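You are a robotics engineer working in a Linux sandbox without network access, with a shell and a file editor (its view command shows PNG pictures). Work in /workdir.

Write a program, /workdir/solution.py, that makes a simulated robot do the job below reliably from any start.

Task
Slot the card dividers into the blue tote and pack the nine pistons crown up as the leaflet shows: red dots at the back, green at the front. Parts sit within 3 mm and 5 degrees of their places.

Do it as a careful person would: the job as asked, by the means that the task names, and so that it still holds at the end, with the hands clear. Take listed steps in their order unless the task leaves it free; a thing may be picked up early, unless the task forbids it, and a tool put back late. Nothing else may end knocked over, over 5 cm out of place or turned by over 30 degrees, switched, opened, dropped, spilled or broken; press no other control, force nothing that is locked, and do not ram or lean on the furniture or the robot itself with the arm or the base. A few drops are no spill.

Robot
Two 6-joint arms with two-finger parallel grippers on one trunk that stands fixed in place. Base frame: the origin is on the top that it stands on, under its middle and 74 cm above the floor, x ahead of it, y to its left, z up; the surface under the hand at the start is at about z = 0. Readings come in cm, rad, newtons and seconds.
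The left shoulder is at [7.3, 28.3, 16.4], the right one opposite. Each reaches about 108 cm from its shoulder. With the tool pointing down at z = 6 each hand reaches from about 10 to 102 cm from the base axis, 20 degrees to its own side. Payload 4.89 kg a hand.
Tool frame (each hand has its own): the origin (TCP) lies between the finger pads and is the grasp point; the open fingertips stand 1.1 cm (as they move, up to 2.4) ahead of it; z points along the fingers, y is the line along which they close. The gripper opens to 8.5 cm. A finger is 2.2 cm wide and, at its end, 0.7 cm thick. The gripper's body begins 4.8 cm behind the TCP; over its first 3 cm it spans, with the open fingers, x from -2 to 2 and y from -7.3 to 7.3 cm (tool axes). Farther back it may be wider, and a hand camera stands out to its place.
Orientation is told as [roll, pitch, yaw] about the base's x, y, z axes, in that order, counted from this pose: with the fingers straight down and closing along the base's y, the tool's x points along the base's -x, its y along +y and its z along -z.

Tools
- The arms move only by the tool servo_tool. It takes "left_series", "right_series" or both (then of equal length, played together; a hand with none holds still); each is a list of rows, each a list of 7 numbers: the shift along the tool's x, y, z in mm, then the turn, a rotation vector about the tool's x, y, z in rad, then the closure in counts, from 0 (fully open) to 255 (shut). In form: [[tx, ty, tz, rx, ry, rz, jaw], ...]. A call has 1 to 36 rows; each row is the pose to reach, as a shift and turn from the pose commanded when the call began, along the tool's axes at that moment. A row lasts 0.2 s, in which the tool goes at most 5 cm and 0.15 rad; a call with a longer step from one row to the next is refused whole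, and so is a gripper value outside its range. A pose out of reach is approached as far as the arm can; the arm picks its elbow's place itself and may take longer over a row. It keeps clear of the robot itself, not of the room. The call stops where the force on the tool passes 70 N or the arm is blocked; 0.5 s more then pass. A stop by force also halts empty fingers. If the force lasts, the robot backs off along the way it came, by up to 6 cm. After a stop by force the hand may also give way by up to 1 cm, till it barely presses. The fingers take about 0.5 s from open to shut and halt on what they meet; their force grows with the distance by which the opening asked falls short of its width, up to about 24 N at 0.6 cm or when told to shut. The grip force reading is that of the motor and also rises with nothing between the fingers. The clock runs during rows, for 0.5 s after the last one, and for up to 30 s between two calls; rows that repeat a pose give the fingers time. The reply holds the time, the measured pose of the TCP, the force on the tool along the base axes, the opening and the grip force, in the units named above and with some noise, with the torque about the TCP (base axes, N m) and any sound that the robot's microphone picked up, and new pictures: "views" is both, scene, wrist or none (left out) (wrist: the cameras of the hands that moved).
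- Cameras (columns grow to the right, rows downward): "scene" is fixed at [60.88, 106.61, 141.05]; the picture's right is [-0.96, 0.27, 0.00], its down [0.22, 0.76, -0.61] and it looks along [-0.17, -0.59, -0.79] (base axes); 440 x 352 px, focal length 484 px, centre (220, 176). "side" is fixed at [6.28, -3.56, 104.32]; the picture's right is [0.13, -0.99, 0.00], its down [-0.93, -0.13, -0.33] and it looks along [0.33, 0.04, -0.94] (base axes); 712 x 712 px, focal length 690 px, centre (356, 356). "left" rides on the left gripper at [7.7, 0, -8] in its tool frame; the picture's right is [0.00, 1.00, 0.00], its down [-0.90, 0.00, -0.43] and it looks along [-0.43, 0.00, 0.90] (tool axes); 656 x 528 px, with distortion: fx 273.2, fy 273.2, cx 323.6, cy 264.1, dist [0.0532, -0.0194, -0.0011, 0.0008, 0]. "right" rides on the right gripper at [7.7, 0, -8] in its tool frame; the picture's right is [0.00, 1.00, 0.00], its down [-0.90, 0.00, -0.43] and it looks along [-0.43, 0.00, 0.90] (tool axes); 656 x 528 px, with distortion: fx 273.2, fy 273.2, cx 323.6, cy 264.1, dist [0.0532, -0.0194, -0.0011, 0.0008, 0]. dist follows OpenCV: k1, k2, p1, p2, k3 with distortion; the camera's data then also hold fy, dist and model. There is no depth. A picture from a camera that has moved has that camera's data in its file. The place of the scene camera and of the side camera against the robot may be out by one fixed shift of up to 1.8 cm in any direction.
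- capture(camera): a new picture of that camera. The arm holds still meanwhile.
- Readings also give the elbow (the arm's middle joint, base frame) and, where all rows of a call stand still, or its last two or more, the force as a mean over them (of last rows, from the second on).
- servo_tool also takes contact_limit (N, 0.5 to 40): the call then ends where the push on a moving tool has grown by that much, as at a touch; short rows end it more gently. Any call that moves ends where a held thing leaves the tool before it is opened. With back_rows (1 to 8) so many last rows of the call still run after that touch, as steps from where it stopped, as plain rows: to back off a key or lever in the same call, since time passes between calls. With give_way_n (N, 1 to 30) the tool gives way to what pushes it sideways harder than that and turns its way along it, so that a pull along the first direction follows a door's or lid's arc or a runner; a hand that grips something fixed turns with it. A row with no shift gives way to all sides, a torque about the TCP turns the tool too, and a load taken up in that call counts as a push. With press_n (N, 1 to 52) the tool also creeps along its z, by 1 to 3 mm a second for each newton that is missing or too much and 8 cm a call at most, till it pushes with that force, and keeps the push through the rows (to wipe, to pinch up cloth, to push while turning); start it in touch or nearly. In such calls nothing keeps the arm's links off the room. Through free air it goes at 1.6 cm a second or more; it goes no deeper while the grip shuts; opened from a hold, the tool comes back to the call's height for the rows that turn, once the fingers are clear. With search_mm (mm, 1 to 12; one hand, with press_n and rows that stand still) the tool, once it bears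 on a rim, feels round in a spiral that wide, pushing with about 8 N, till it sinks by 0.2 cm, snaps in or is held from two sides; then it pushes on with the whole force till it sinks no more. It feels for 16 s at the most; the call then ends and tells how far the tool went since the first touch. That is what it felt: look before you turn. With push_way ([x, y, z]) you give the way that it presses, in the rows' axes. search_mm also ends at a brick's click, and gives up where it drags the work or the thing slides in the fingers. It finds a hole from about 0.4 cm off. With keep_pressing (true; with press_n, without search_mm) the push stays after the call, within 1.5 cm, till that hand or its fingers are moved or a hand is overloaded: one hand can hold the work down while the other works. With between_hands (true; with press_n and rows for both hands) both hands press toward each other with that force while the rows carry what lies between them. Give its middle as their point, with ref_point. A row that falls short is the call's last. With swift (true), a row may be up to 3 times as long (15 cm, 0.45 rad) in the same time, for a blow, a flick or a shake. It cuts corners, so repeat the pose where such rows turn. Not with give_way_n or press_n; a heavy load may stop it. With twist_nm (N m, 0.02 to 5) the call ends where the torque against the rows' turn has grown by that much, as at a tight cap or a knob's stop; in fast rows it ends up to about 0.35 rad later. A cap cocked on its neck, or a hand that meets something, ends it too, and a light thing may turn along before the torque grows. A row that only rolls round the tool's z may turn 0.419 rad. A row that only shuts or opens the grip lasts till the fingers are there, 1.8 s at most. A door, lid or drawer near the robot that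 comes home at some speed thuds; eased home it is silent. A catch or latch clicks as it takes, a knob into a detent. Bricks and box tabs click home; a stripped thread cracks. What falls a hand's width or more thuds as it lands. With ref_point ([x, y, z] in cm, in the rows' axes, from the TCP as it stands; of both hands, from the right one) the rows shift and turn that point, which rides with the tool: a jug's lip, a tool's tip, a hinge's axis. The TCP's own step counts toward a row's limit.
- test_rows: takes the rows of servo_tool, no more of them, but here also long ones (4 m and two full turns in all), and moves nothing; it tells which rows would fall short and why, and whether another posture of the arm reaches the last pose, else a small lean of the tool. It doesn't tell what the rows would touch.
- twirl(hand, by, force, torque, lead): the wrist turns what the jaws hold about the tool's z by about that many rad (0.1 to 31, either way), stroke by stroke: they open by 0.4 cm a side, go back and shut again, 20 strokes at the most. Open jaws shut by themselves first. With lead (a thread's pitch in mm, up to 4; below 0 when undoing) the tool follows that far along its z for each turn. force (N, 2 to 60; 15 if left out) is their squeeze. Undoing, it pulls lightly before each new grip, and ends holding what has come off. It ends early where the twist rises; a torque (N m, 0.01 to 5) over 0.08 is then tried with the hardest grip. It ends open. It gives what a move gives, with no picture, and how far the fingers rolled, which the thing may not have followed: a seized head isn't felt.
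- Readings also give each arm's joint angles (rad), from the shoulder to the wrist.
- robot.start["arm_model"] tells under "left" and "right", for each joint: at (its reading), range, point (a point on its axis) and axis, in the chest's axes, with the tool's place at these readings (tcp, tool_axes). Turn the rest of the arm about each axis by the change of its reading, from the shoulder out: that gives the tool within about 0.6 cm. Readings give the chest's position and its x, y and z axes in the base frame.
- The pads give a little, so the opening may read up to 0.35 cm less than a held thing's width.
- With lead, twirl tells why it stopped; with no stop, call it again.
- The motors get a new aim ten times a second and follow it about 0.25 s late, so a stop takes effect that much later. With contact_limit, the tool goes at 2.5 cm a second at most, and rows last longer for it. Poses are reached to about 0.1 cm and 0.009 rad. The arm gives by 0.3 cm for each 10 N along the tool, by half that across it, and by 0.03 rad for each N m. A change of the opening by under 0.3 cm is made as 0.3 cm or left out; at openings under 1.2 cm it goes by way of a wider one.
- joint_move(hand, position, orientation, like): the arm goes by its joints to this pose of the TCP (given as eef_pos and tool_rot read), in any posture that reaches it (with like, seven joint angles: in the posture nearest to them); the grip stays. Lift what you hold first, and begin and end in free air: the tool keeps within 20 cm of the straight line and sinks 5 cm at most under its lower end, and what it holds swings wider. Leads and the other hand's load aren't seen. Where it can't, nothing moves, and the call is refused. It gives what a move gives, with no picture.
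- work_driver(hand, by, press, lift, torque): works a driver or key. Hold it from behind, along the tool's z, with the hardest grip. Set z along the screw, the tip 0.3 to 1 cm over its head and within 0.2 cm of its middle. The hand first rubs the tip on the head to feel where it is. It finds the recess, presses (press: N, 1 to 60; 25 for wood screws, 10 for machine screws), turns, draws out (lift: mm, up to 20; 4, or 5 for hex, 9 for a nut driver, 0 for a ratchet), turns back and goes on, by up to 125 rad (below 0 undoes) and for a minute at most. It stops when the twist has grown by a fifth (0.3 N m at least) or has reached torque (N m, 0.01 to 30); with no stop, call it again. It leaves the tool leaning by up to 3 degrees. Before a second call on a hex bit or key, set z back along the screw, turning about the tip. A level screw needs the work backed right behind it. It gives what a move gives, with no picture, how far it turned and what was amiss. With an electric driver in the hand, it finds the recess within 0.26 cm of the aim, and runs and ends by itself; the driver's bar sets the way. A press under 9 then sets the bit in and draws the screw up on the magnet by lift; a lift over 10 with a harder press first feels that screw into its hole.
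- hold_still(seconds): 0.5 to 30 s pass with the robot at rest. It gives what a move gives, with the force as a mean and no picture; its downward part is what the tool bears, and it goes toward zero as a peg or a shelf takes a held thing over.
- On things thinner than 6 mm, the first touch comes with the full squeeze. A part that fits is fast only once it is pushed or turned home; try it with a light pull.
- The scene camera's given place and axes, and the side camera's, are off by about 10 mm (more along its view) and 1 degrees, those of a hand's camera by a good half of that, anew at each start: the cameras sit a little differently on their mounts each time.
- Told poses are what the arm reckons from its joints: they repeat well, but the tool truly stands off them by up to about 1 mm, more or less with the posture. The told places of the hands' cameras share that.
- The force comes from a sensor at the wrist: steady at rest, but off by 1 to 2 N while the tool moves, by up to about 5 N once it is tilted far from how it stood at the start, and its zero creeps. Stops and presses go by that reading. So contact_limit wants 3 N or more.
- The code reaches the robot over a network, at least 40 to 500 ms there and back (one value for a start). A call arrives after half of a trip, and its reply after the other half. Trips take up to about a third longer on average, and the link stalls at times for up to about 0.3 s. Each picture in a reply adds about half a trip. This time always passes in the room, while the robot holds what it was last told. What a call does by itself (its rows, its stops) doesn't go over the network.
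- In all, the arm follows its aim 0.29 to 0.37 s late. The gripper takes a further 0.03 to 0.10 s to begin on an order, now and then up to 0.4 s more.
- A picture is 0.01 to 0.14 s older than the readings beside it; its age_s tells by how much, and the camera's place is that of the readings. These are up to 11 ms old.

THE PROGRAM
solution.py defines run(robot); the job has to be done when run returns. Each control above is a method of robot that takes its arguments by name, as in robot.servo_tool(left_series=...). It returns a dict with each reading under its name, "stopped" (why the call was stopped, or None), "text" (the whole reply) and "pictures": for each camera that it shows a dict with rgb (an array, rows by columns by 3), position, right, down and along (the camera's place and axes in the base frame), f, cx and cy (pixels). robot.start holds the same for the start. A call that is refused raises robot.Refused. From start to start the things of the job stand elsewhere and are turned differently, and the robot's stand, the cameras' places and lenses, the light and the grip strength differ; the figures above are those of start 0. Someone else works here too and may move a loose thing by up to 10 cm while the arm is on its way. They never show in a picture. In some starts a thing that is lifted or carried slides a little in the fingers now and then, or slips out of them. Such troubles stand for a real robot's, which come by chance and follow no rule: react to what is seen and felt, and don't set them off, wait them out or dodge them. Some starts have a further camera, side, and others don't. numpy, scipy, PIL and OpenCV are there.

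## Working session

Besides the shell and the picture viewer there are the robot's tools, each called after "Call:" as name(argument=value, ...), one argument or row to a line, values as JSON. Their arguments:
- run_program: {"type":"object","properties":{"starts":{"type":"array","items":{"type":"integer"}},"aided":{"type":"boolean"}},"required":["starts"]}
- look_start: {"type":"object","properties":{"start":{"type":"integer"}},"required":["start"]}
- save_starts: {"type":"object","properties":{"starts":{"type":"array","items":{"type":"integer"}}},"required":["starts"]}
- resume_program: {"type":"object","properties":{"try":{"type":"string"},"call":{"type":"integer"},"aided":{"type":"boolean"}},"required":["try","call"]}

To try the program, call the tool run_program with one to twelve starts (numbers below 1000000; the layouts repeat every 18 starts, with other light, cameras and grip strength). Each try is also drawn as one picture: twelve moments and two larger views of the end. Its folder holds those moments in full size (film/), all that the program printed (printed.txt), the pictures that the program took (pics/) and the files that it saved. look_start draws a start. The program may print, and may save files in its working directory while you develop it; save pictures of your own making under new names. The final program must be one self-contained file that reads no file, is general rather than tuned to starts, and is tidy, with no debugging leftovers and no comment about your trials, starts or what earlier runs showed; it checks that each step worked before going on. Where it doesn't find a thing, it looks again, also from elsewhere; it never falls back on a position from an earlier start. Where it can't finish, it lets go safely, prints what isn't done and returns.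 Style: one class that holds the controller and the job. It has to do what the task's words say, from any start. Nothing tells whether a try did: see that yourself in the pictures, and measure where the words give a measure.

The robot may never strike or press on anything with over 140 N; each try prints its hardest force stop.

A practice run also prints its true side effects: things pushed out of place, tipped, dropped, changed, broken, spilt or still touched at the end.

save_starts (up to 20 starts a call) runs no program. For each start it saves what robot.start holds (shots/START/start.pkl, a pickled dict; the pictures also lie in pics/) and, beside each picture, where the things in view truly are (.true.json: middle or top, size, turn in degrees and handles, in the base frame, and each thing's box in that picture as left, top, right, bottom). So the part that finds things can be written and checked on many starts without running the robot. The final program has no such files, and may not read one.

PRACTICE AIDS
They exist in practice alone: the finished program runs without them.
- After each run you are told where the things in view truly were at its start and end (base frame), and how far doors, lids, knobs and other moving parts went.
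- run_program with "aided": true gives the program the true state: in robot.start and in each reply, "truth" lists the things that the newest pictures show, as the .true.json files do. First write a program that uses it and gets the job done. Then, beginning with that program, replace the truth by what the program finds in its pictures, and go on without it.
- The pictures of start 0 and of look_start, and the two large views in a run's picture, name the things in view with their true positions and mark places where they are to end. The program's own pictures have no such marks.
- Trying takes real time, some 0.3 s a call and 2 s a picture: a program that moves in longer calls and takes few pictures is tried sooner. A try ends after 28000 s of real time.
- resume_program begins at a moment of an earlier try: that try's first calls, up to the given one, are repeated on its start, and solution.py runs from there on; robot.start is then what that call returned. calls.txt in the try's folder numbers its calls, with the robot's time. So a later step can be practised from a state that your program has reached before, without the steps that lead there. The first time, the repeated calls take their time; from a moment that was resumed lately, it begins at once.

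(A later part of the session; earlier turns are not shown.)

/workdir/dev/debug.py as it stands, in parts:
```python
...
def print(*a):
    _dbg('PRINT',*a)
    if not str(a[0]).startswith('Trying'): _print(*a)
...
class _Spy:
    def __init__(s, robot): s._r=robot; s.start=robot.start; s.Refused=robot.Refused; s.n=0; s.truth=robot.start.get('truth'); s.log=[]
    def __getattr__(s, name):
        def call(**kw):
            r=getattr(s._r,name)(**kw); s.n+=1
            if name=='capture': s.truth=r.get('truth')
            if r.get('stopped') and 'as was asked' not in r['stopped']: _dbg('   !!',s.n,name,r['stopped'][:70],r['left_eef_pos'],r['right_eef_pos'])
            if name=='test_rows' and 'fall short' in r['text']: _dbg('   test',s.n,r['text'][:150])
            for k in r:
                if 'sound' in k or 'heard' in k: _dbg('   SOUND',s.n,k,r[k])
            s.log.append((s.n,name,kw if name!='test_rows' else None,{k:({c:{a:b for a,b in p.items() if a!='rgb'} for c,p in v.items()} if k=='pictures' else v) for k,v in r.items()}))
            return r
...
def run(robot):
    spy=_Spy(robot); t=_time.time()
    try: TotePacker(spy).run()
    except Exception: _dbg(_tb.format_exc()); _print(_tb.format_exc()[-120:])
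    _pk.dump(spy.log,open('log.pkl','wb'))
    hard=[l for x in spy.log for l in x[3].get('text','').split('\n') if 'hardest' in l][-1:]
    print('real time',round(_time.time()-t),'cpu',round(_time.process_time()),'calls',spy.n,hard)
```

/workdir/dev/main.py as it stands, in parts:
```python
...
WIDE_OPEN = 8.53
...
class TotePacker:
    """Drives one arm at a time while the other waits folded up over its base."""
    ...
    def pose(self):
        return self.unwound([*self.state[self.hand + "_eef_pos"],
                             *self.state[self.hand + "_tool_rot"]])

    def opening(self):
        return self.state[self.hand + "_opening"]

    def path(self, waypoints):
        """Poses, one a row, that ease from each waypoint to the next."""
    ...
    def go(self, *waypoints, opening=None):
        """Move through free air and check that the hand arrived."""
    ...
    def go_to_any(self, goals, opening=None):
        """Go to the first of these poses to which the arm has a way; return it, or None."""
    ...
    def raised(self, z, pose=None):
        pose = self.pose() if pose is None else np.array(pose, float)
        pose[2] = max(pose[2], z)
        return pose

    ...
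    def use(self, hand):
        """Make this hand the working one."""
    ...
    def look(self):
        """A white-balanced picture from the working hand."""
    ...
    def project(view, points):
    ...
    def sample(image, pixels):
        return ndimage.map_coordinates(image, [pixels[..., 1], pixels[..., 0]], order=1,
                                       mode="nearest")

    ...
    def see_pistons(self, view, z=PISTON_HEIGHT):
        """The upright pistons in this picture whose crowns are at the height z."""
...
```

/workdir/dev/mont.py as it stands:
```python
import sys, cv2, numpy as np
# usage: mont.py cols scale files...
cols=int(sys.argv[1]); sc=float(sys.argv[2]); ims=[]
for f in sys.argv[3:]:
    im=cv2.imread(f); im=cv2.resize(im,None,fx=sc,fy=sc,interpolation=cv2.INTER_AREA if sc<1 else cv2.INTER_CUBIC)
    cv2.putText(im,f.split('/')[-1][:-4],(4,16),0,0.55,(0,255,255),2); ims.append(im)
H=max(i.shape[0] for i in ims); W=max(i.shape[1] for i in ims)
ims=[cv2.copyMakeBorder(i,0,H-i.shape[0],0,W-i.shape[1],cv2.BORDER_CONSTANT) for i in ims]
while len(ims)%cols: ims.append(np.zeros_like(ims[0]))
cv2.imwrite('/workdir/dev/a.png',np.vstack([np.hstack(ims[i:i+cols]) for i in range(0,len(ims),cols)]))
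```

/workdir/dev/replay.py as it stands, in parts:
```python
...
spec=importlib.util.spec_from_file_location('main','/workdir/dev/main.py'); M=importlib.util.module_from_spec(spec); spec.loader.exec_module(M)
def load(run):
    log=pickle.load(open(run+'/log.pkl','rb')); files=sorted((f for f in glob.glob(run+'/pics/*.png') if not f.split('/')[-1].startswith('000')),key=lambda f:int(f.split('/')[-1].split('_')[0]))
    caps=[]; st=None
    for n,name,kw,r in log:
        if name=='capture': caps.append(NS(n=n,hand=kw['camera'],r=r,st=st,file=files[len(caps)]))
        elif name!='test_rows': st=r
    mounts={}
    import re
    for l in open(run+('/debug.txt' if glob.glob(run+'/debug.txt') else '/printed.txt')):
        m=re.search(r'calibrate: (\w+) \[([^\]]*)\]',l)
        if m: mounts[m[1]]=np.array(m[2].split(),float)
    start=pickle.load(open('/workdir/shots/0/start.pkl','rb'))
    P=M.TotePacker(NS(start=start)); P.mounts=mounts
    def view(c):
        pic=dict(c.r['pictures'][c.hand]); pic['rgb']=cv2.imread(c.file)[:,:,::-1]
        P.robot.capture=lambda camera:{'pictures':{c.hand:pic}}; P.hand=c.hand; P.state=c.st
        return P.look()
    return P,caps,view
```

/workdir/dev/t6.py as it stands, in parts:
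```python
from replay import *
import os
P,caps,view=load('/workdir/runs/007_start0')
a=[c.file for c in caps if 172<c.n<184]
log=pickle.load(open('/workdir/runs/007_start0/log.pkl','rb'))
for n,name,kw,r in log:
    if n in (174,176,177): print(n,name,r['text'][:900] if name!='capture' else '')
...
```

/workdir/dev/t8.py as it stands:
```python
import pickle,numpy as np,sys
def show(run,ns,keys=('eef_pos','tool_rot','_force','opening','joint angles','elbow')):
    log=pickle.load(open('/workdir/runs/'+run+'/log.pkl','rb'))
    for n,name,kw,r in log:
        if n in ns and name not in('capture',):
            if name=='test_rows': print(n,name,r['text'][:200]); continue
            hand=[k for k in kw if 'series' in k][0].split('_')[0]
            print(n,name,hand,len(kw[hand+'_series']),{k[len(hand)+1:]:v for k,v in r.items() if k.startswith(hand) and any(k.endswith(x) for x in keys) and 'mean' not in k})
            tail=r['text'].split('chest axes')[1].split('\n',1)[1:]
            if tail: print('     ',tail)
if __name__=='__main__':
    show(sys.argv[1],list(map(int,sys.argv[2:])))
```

View /workdir/dev/a.png

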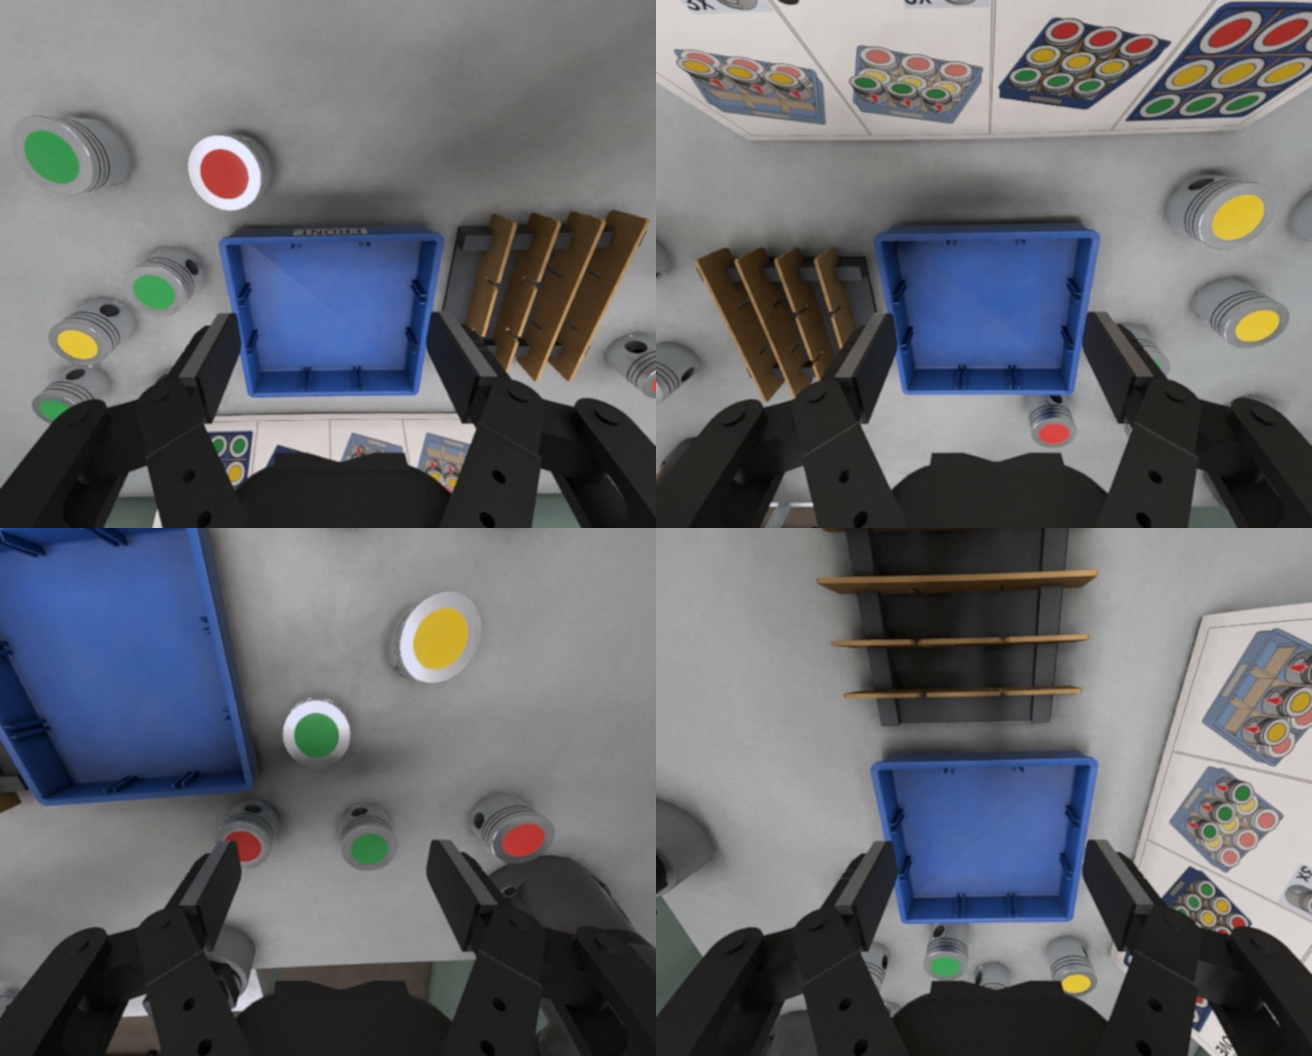

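```bash
cd /workdir; cat > dev/t15.py <<'EOF'
import sys; sys.path.insert(0,'dev')
from replay import *
run=sys.argv[1]; lo,hi=int(sys.argv[2]),int(sys.argv[3])
P,caps,view=load('runs/'+run)
print(' '.join(c.file for c in caps if lo<=c.n<=hi))
EOF
python dev/mont.py 3 0.9 $(python dev/t15.py 012_start9 284 300) $(python dev/t15.py 012_start10 175 195); python dev/t15.py 012_start9 284 300;  python dev/t15.py 012_start10 175 195; python dev/t8.py 012_start9 283 284 285 286 287; python dev/t8.py 012_start10 175 176 177 178
```

```text
runs/012_start9/pics/327_right.png runs/012_start9/pics/336_right.png runs/012_start9/pics/339_right.png runs/012_start9/pics/342_right.png
runs/012_start10/pics/210_left.png runs/012_start10/pics/219_left.png runs/012_start10/pics/223_left.png runs/012_start10/pics/227_left.png
283 servo_tool right 19 {'eef_pos': [41.26, -39.55, 5.55], 'tool_rot': [-0.002, -0.007, 0.787], 'force': [0.5, -1.0, 0.0], 'opening': 7.21, 'grasp_force': 0.2, 'joint angles': [-0.323, -0.089, 0.0, 2.494, 2.409, 1.566, -1.11], 'elbow': [2.61, -40.08, 58.71]}
284 servo_tool right 3 {'eef_pos': [41.26, -39.55, 5.57], 'tool_rot': [-0.002, -0.007, 0.787], 'force': [-0.4, -1.1, 1.0], 'opening': 5.59, 'grasp_force': 44.0, 'joint angles': [-0.323, -0.089, 0.0, 2.492, 2.407, 1.566, -1.11], 'elbow': [2.61, -40.08, 58.71]}
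286 servo_tool right 6 {'eef_pos': [41.19, -39.53, 12.54], 'tool_rot': [-0.003, -0.007, 0.787], 'force': [0.3, -0.8, -0.7], 'opening': 4.4, 'grasp_force': 0.0, 'joint angles': [-0.323, -0.257, 0.0, 2.388, 2.136, 1.566, -1.11], 'elbow': [-4.02, -37.9, 57.51]}
      ['stopped in row 6 (right hand): the held thing left the tool; the commanded pose is now the measured one']
175 servo_tool left 3 {'eef_pos': [18.59, -30.12, 5.6], 'tool_rot': [0.003, 0.0, -1.829], 'force': [0.0, -1.3, 1.5], 'opening': 5.62, 'grasp_force': 32.4, 'joint angles': [1.215, 0.707, 0.0, 1.367, 2.077, 1.574, -0.614], 'elbow': [15.02, 15.91, 48.69]}
177 servo_tool left 6 {'eef_pos': [18.58, -30.12, 12.47], 'tool_rot': [0.005, 0.0, -1.829], 'force': [0.1, -1.1, 0.3], 'opening': 4.39, 'grasp_force': 0.1, 'joint angles': [1.215, 0.637, 0.0, 1.299, 1.937, 1.574, -0.614], 'elbow': [14.11, 18.11, 50.58]}
      ['stopped in row 5 (left hand): the held thing left the tool; the commanded pose is now the measured one']Traceback (most recent call last):
  File "/workdir/dev/t8.py", line 12, in <module>
    show(sys.argv[1],list(map(int,sys.argv[2:])))
    ~~~~^^^^^^^^^^^^^^^^^^^^^^^^^^^^^^^^^^^^^^^^^
  File "/workdir/dev/t8.py", line 7, in show
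    hand=[k for k in kw if 'series' in k][0].split('_')[0]
         ~~~~~~~~~~~~~~~~~~~~~~~~~~~~~~~~^^^
IndexError: list index out of range
Traceback (most recent call last):
  File "/workdir/dev/t8.py", line 12, in <module>
    show(sys.argv[1],list(map(int,sys.argv[2:])))
    ~~~~^^^^^^^^^^^^^^^^^^^^^^^^^^^^^^^^^^^^^^^^^
  File "/workdir/dev/t8.py", line 7, in show
    hand=[k for k in kw if 'series' in k][0].split('_')[0]
         ~~~~~~~~~~~~~~~~~~~~~~~~~~~~~~~~^^^
IndexError: list index out of range
```

View /workdir/dev/a.png

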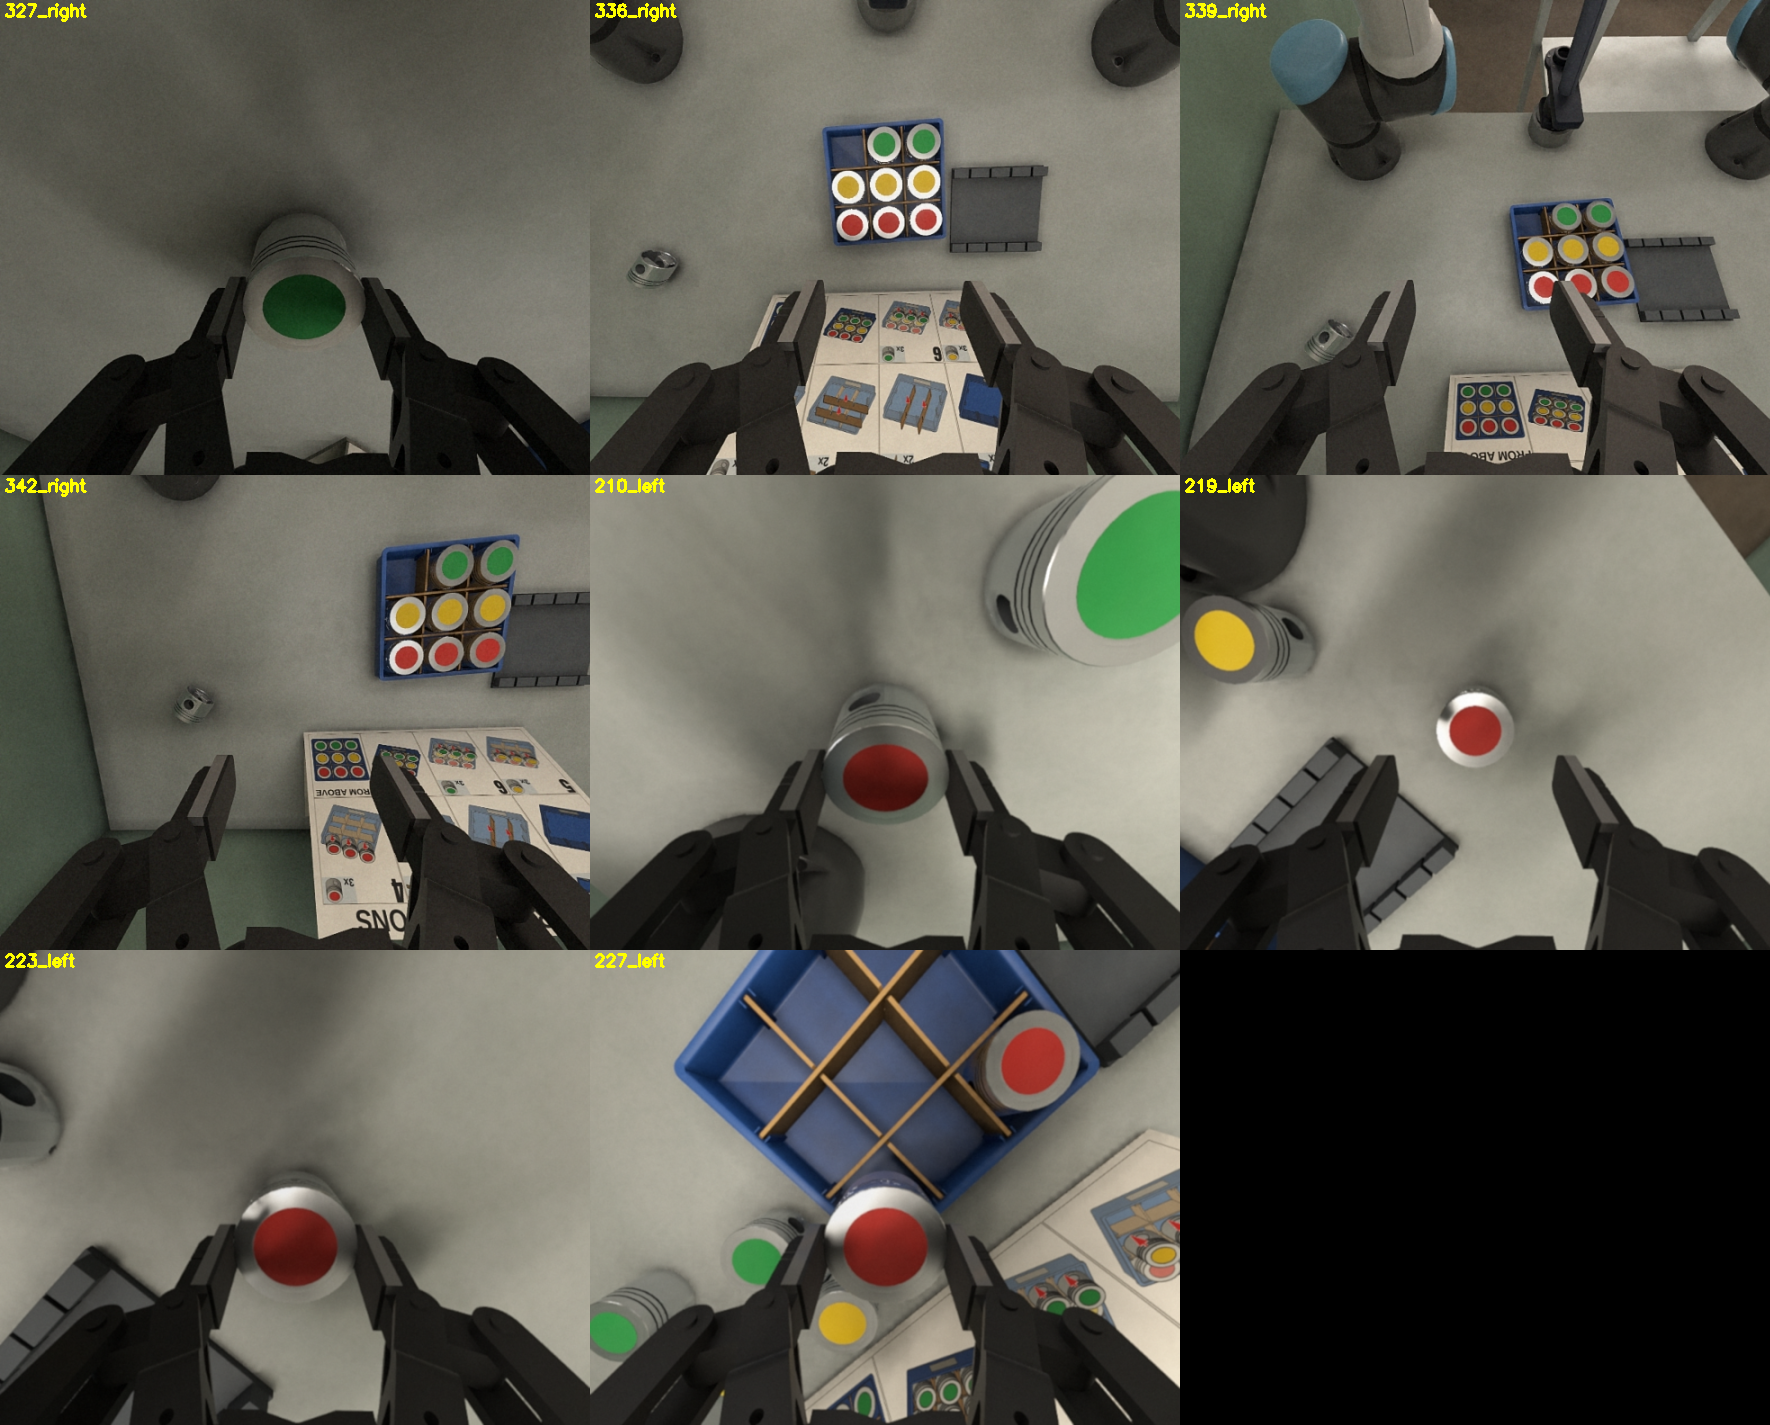

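```bash
cd /workdir; grep -n "left the tool" -A2 runs/012_start9/calls.txt runs/012_start10/calls.txt | cut -c1-200; sed -n 1,6p runs/012_start9/calls.txt | cut -c1-200; wc -l runs/012_start9/calls.txt; grep -n "hold_still" runs/012_start9/calls.txt runs/012_start10/calls.txt | head | cut -c1-160;  grep -n "hold_still" runs/012_start10/calls.txt | head -2; grep calibrate runs/012_start9/debug.txt runs/012_start10/debug.txt; grep survey runs/012_start9/debug.txt runs/012_start10/debug.txt | cut -c1-330 | sed -n '1p;9p'
```

```text
1 1.9 s servo_tool
2 3.7 s servo_tool
3 3.8 s test_rows
4 6.8 s servo_tool
5 13.2 s servo_tool
6 13.3 s test_rows
365 runs/012_start9/calls.txt
runs/012_start9/calls.txt:287:287 492.6 s hold_still
runs/012_start9/calls.txt:300:300 509.1 s hold_still
runs/012_start9/calls.txt:311:311 521.3 s hold_still
runs/012_start9/calls.txt:322:322 533.5 s hold_still
runs/012_start9/calls.txt:333:333 545.7 s hold_still
runs/012_start9/calls.txt:344:344 557.9 s hold_still
runs/012_start9/calls.txt:355:355 570.1 s hold_still
runs/012_start10/calls.txt:178:178 312.4 s hold_still
runs/012_start10/calls.txt:210:210 366.9 s hold_still
runs/012_start10/calls.txt:224:224 384.9 s hold_still
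178:178 312.4 s hold_still
210:210 366.9 s hold_still
runs/012_start9/debug.txt:   [20] calibrate: left [ 0.276 -0.363 -0.167 -0.    -0.001 -0.011] [30.373  0.13   0.     0.     0.     0.087]
runs/012_start9/debug.txt:   [230] calibrate: right [-0.615 -0.034  0.164 -0.004  0.003 -0.01 ] [30.244  0.128  0.     0.     0.     0.082]
runs/012_start10/debug.txt:   [20] calibrate: left [-0.016  0.07   0.54  -0.009 -0.011 -0.002] [29.054  4.315  0.     0.     0.     0.01 ]
runs/012_start10/debug.txt:   [129] calibrate: right [-0.198  0.323 -0.784  0.003  0.001 -0.004] [28.892  4.478  0.     0.     0.     0.009]
runs/012_start9/debug.txt:   [32] survey: [('r', 49.0, 31.6), ('y', 15.6, 25.8), ('y', 46.0, -17.2), ('g', 35.2, -16.6), ('r', 24.8, -37.8), ('r', 24.0, -18.2), ('y', 40.9, -26.1), ('g', 41.3, -39.3), ('g', 30.5, -27.3)] [34.784 20.705  4.     0.     0.     0.006] [ -4.5 -63. ]
runs/012_start10/debug.txt:   [32] survey: [('r', 15.8, -12.0), ('r', 32.3, 43.8), ('y', 16.6, 36.6), ('y', 39.9, -11.4), ('g', 31.8, -12.1), ('r', 18.5, -30.1), ('y', 36.8, -21.5), ('g', 40.8, -32.6), ('g', 27.8, -24.6)] [32.668 25.011  4.     0.     0.    -0.017] [ -9.5 -58. ]
```

```bash
cd /workdir; python - <<'EOF'
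s=open('dev/debug.py').read()
s=s.replace("s.log=[]\n","s.log=[]; s.snaps={}; s.P=None\n")
s=s.replace("            r=getattr(s._r,name)(**kw); s.n+=1\n","            if s.P is not None and name!='test_rows': s.snaps[s.n]=_pk.dumps({k:v for k,v in s.P.__dict__.items() if k not in('robot','state')})\n            r=getattr(s._r,name)(**kw); s.n+=1\n")
s=s.replace("""    try: TotePacker(spy).run()
""","""    try:
        if 'SNAP' in globals():
            P=TotePacker.__new__(TotePacker); P.__dict__.update(SNAP); P.robot=spy; P.state=robot.start; spy.P=P; spy.n=CALL
            if 'left_eef_pos' not in P.state: P.state=robot.hold_still(seconds=0.5); spy.n+=1
        else: P=spy.P=TotePacker(spy)
        globals().get('experiment',TotePacker.run)(P)
""")
s=s.replace("    _pk.dump(spy.log,open('log.pkl','wb'))\n","    _pk.dump(spy.log,open('log.pkl','wb')); _pk.dump(spy.snaps,open('snaps.pkl','wb'))\n")
open('dev/debug.py','w').write(s)
EOF
cat > dev/mk.py <<'EOF'
# usage: mk.py [exp.py] [RUN CALL]   -> builds solution.py
import sys,pickle,base64,os,re,numpy as np
a=sys.argv[1:]; out=open('/workdir/dev/main.py').read()+open('/workdir/dev/debug.py').read()
exps=[x for x in a if x.endswith('.py')]; a=[x for x in a if not x.endswith('.py')]
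if a:
    run,call='/workdir/runs/'+a[0],int(a[1])
    if os.path.exists(run+'/snaps.pkl'):
        sn=pickle.load(open(run+'/snaps.pkl','rb')); blob=sn[min(k for k in sn if k>=call)]
    else:
        T=open(run+'/debug.txt').read(); arr=lambda t:np.array(t.split(),float)
        L=[(int(m[1]),m[2]) for m in re.finditer(r'\[(\d+)\] (.*)',T) if int(m[1])<=call]
        mounts={m[1]:arr(m[2]) for n,l in L for m in [re.match(r'calibrate: (\w+) \[([^\]]*)\]',l)] if m}
        t=[arr(m[1]) for n,l in L for m in [re.match(r'view_tote: \[([^\]]*)\]',l)] if m][-1]
        e=[arr(m[1]) for n,l in L for m in [re.match(r'survey.*\[([^\]]*)\]$',l)] if m][-1]
        hand={'left':'right','right':'left'}[[l.split()[1] for n,l in L if l.startswith('park')][-1]]
        log=pickle.load(open(run+'/log.pkl','rb')); jaw={'left':0,'right':0}
        for n,name,kw,r in log[:call]:
            if name=='servo_tool':
                for h in jaw:
                    if h+'_series' in kw: jaw[h]=kw[h+'_series'][-1][6]
        st=pickle.load(open('/workdir/shots/0/start.pkl','rb'))
        blob=pickle.dumps(dict(base={h:np.array(st['arm_model'][h]['point'][0][:2]) for h in jaw},jaw=jaw,hand=hand,mounts=mounts,edges=e,tote=np.array([t[0],t[1],0,0,0,t[2]]),pistons=[],rest=None,held=None,slotted=[],packed={}))
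    out+="\nimport base64 as _b\nSNAP=_pk.loads(_b.b64decode(%r)); CALL=%d\n"%(base64.b64encode(blob).decode(),call)
for e in exps: out+='\n'+open('/workdir/dev/'+e).read()
import ast; ast.parse(out); open('/workdir/solution.py','w').write(out)
EOF
cat > dev/e20.py <<'EOF'
def experiment(P):
    P.go(P.raised(20),opening=WIDE_OPEN); here=P.pose()
    for dx,dy,z,dyaw,pitch in ((0,0,20,0,0),(5,0,20,-0.8,0),(8,-4,16,-0.8,0),(4,6,22,0.5,0),(-5,5,22,0.3,0),(10,0,22,-0.8,0.4),(4,-4,14,0,0),(-6,4,18,1,0)):
        if P.go_to_any([np.array([here[0]+dx,here[1]+dy,z,0,pitch,here[5]+dyaw])]) is not None: P.look()
EOF
python dev/mk.py e20.py 012_start9 287
```

```text
(no output)
```

Call:
resume_program(
  try="runs/012_start9",
  call=287,
  aided=true,
)

```text
start 9: the program ran to its end; ended at 519 s after 25 calls; force stops 0; side effects: none; picture: runs/013_start9/film.png
truly, at the start (base frame, cm): blue piston tote middle [30.4, 0.1, 1.9], turned -85.0 degrees; card divider middle [34.7, 25.9, 2.3], turned -90.0 degrees; card divider middle [34.7, 22.3, 2.3], turned -90.0 degrees; card divider middle [34.7, 18.7, 2.3], turned -90.0 degrees; card divider middle [34.7, 15.1, 2.3], turned -90.0 degrees; red-dot piston middle [24.0, -18.3, 2.4], turned -102.0 degrees; red-dot piston middle [49.0, 31.4, 2.4], turned -12.0 degrees; red-dot piston middle [24.7, -37.9, 2.4], turned 28.0 degrees; yellow-dot piston middle [40.8, -26.4, 2.4], turned 57.0 degrees; yellow-dot piston middle [45.7, -17.5, 2.4], turned 98.0 degrees; yellow-dot piston middle [15.5, 25.8, 2.4], turned 167.0 degrees; green-dot piston middle [34.9, -16.8, 2.4], turned -154.0 degrees; green-dot piston middle [41.2, -39.5, 2.4], turned -111.0 degrees; green-dot piston middle [30.6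, -27.6, 2.4], turned -99.0 degrees; tote leaflet middle [60.7, -0.7, 13.3], turned -88.0 degrees; divider rest middle [34.7, 20.5, 1.0], turned -90.0 degrees
truly, at the end (base frame, cm): blue piston tote middle [30.3, 0.2, 1.9], turned -85.0 degrees; card divider middle [33.5, 0.4, 2.1], turned -175.0 degrees; card divider middle [27.1, -0.1, 2.1], turned -175.0 degrees; card divider middle [30.0, 3.3, 2.1], turned -85.0 degrees; card divider middle [30.5, -3.0, 2.1], turned -85.0 degrees; red-dot piston middle [36.1, 7.1, 2.8], turned -97.0 degrees; red-dot piston middle [37.2, -5.6, 2.8], turned -7.0 degrees; red-dot piston middle [36.7, 0.7, 2.8], turned 18.0 degrees; yellow-dot piston middle [30.3, 0.1, 2.8], turned 62.0 degrees; yellow-dot piston middle [29.8, 6.5, 2.8], turned 103.0 degrees; yellow-dot piston middle [30.8, -6.3, 2.8], turned 141.0 degrees; green-dot piston middle [23.4, 6.2, 2.8], turned -149.0 degrees; green-dot piston middle [45.9, -42.4, 2.8], turned -127.0 degrees; green-dot piston middle [23.9, -0.3, 2.8], turned -95.0 degrees; tote leaflet middle [60.7, -0.7, 13.3], turned -88.0 degrees
real time 15 cpu 1 calls 312 []
```

```bash
cd /workdir; python dev/mk.py e20.py 012_start10 178; ls runs/013_start9/pics | head -30; cat runs/013_start9/debug.txt | head -5
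```

```text
334_right.json
334_right.png
337_right.json
337_right.png
341_right.json
341_right.png
344_right.json
344_right.png
347_right.json
347_right.png
350_right.json
350_right.png
353_right.json
353_right.png
356_right.json
356_right.png
   [291] look: ODD [('green-', [45.9, -42.4, 2.8], -127.0, 90, [-0.3, 5.9])]
PRINT real time 15 cpu 1 calls 312 []
```

Call:
resume_program(
  try="runs/012_start10",
  call=178,
  aided=true,
)

```text
start 10: the program ran to its end; ended at 340 s after 25 calls; force stops 0; side effects: none; picture: runs/014_start10/film.png
truly, at the start (base frame, cm): 
truly, at the end (base frame, cm): blue piston tote middle [28.9, 4.3, 1.9], turned -90.0 degrees; card divider middle [32.1, 4.3, 2.1], turned 0.0 degrees; card divider middle [25.7, 4.2, 2.1], turned -180.0 degrees; card divider middle [28.9, 7.5, 2.1], turned -90.0 degrees; card divider middle [28.9, 1.1, 2.1], turned -90.0 degrees; red-dot piston middle [35.2, 10.6, 2.8], turned -18.0 degrees; red-dot piston middle [32.4, 43.8, 2.4], turned -55.0 degrees; red-dot piston middle [13.8, -28.0, 2.8], turned 72.0 degrees; yellow-dot piston middle [36.8, -21.5, 2.4], turned 65.0 degrees; yellow-dot piston middle [39.9, -11.3, 2.4], turned 95.0 degrees; yellow-dot piston middle [16.7, 36.6, 2.4], turned -18.0 degrees; green-dot piston middle [31.8, -11.9, 2.4], turned 177.0 degrees; green-dot piston middle [40.7, -32.6, 2.4], turned -91.0 degrees; green-dot piston middle [27.7, -24.6, 2.4], turned -74.0 degrees
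real time 15 cpu 1 calls 203 []
```

```bash
cd /workdir; python dev/mont.py 4 0.72 $(ls runs/013_start9/pics/*.png | head -8) $(ls runs/014_start10/pics/*.png | head -8)
```

```text
(no output)
```

View /workdir/dev/a.png

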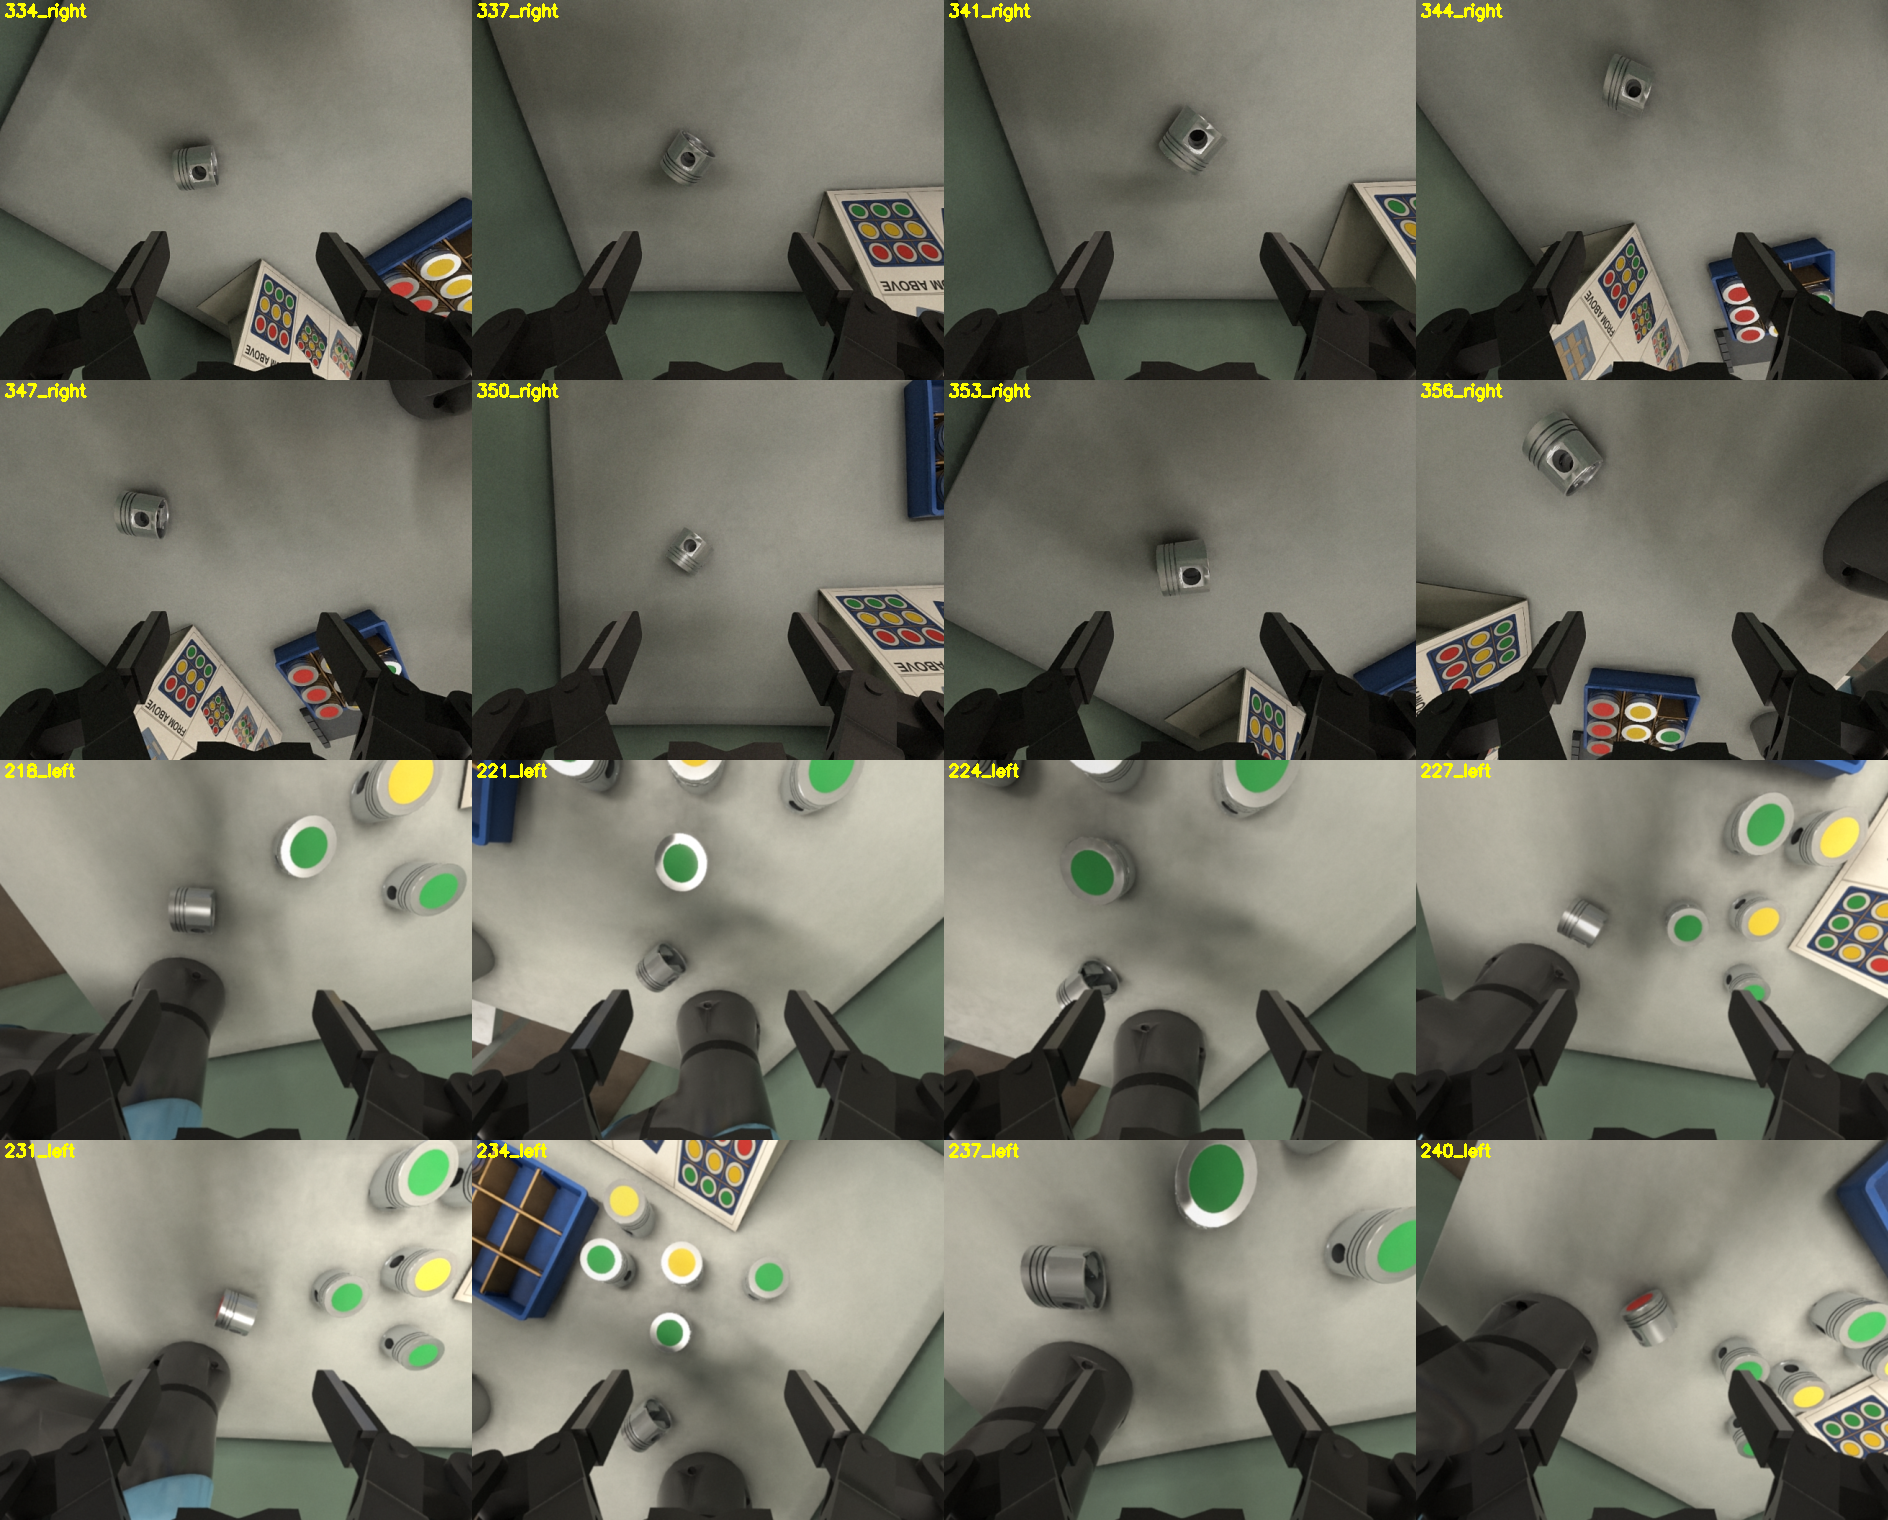

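```bash
cd /workdir; python - <<'EOF'
s=open('dev/replay.py').read()
s=s.replace("    start=pickle.load(","""    import os
    if os.path.exists(run+'/snaps.pkl'):
        sn=pickle.load(open(run+'/snaps.pkl','rb'))
        if sn: mounts={**pickle.loads(sn[max(sn)])['mounts'],**mounts}
    start=pickle.load(""")
s=s.replace("def load(run):","def load(run):\n    run=run if run.startswith(('runs','/')) else '/workdir/runs/'+run")
s=s.replace("P.state=c.st\n","P.state=c.st\n        if 'sn' in dir() or os.path.exists(run+'/snaps.pkl'):\n            k=[k for k in sn if k<c.n]\n            if k:\n                d=pickle.loads(sn[max(k)]); P.tote=d['tote']; P.edges=d['edges']; P.snap=d\n")
open('dev/replay.py','w').write(s)
EOF
cat > dev/t16.py <<'EOF'
import sys; sys.path.insert(0,'dev')
from replay import *
import matplotlib; matplotlib.use('Agg'); import matplotlib.pyplot as plt
P,caps,view=load('012_start9')
fig,ax=plt.subplots(2,3,figsize=(15,8)); k=0
for c in caps:
    if c.st[c.hand+'_opening']>5.4 and c.st[c.hand+'_opening']<5.7 and c.st[c.hand+'_eef_pos'][2]<6.5 and k<3:
        v=view(c); hp=v.hand[:3,3]
        ps=[p for p in P.see_pistons(v) if np.linalg.norm(p.pose[:2]-hp[:2])<1]
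        if not ps: continue
        p=ps[0].pose; a0=np.arctan2(*(v.camera[:2,3]-p[:2])[::-1])
        al=a0+np.linspace(-0.8,0.8,81); s=np.arange(-0.3,5.0,0.02)
        pts=np.array([[p[0]+2.8*np.cos(a),p[1]+2.8*np.sin(a),4.8-d] for d in s for a in al])
        g=P.sample(v.rgb.mean(axis=2),P.project(v,pts)).reshape(len(s),-1)
        ax[0,k].imshow(g,cmap='gray',extent=(-.8*2.8,.8*2.8,5,-.3)); ax[1,k].plot(s,g[:,25:56].mean(axis=1)); ax[1,k].grid(); ax[1,k].set_xticks(np.arange(0,5,0.5)); k+=1
plt.tight_layout(); plt.savefig('dev/a.png',dpi=80)
EOF
python dev/t16.py
```

```text
Traceback (most recent call last):
  File "/workdir/dev/t16.py", line 3, in <module>
    import matplotlib; matplotlib.use('Agg'); import matplotlib.pyplot as plt
    ^^^^^^^^^^^^^^^^^
ModuleNotFoundError: No module named 'matplotlib'
```

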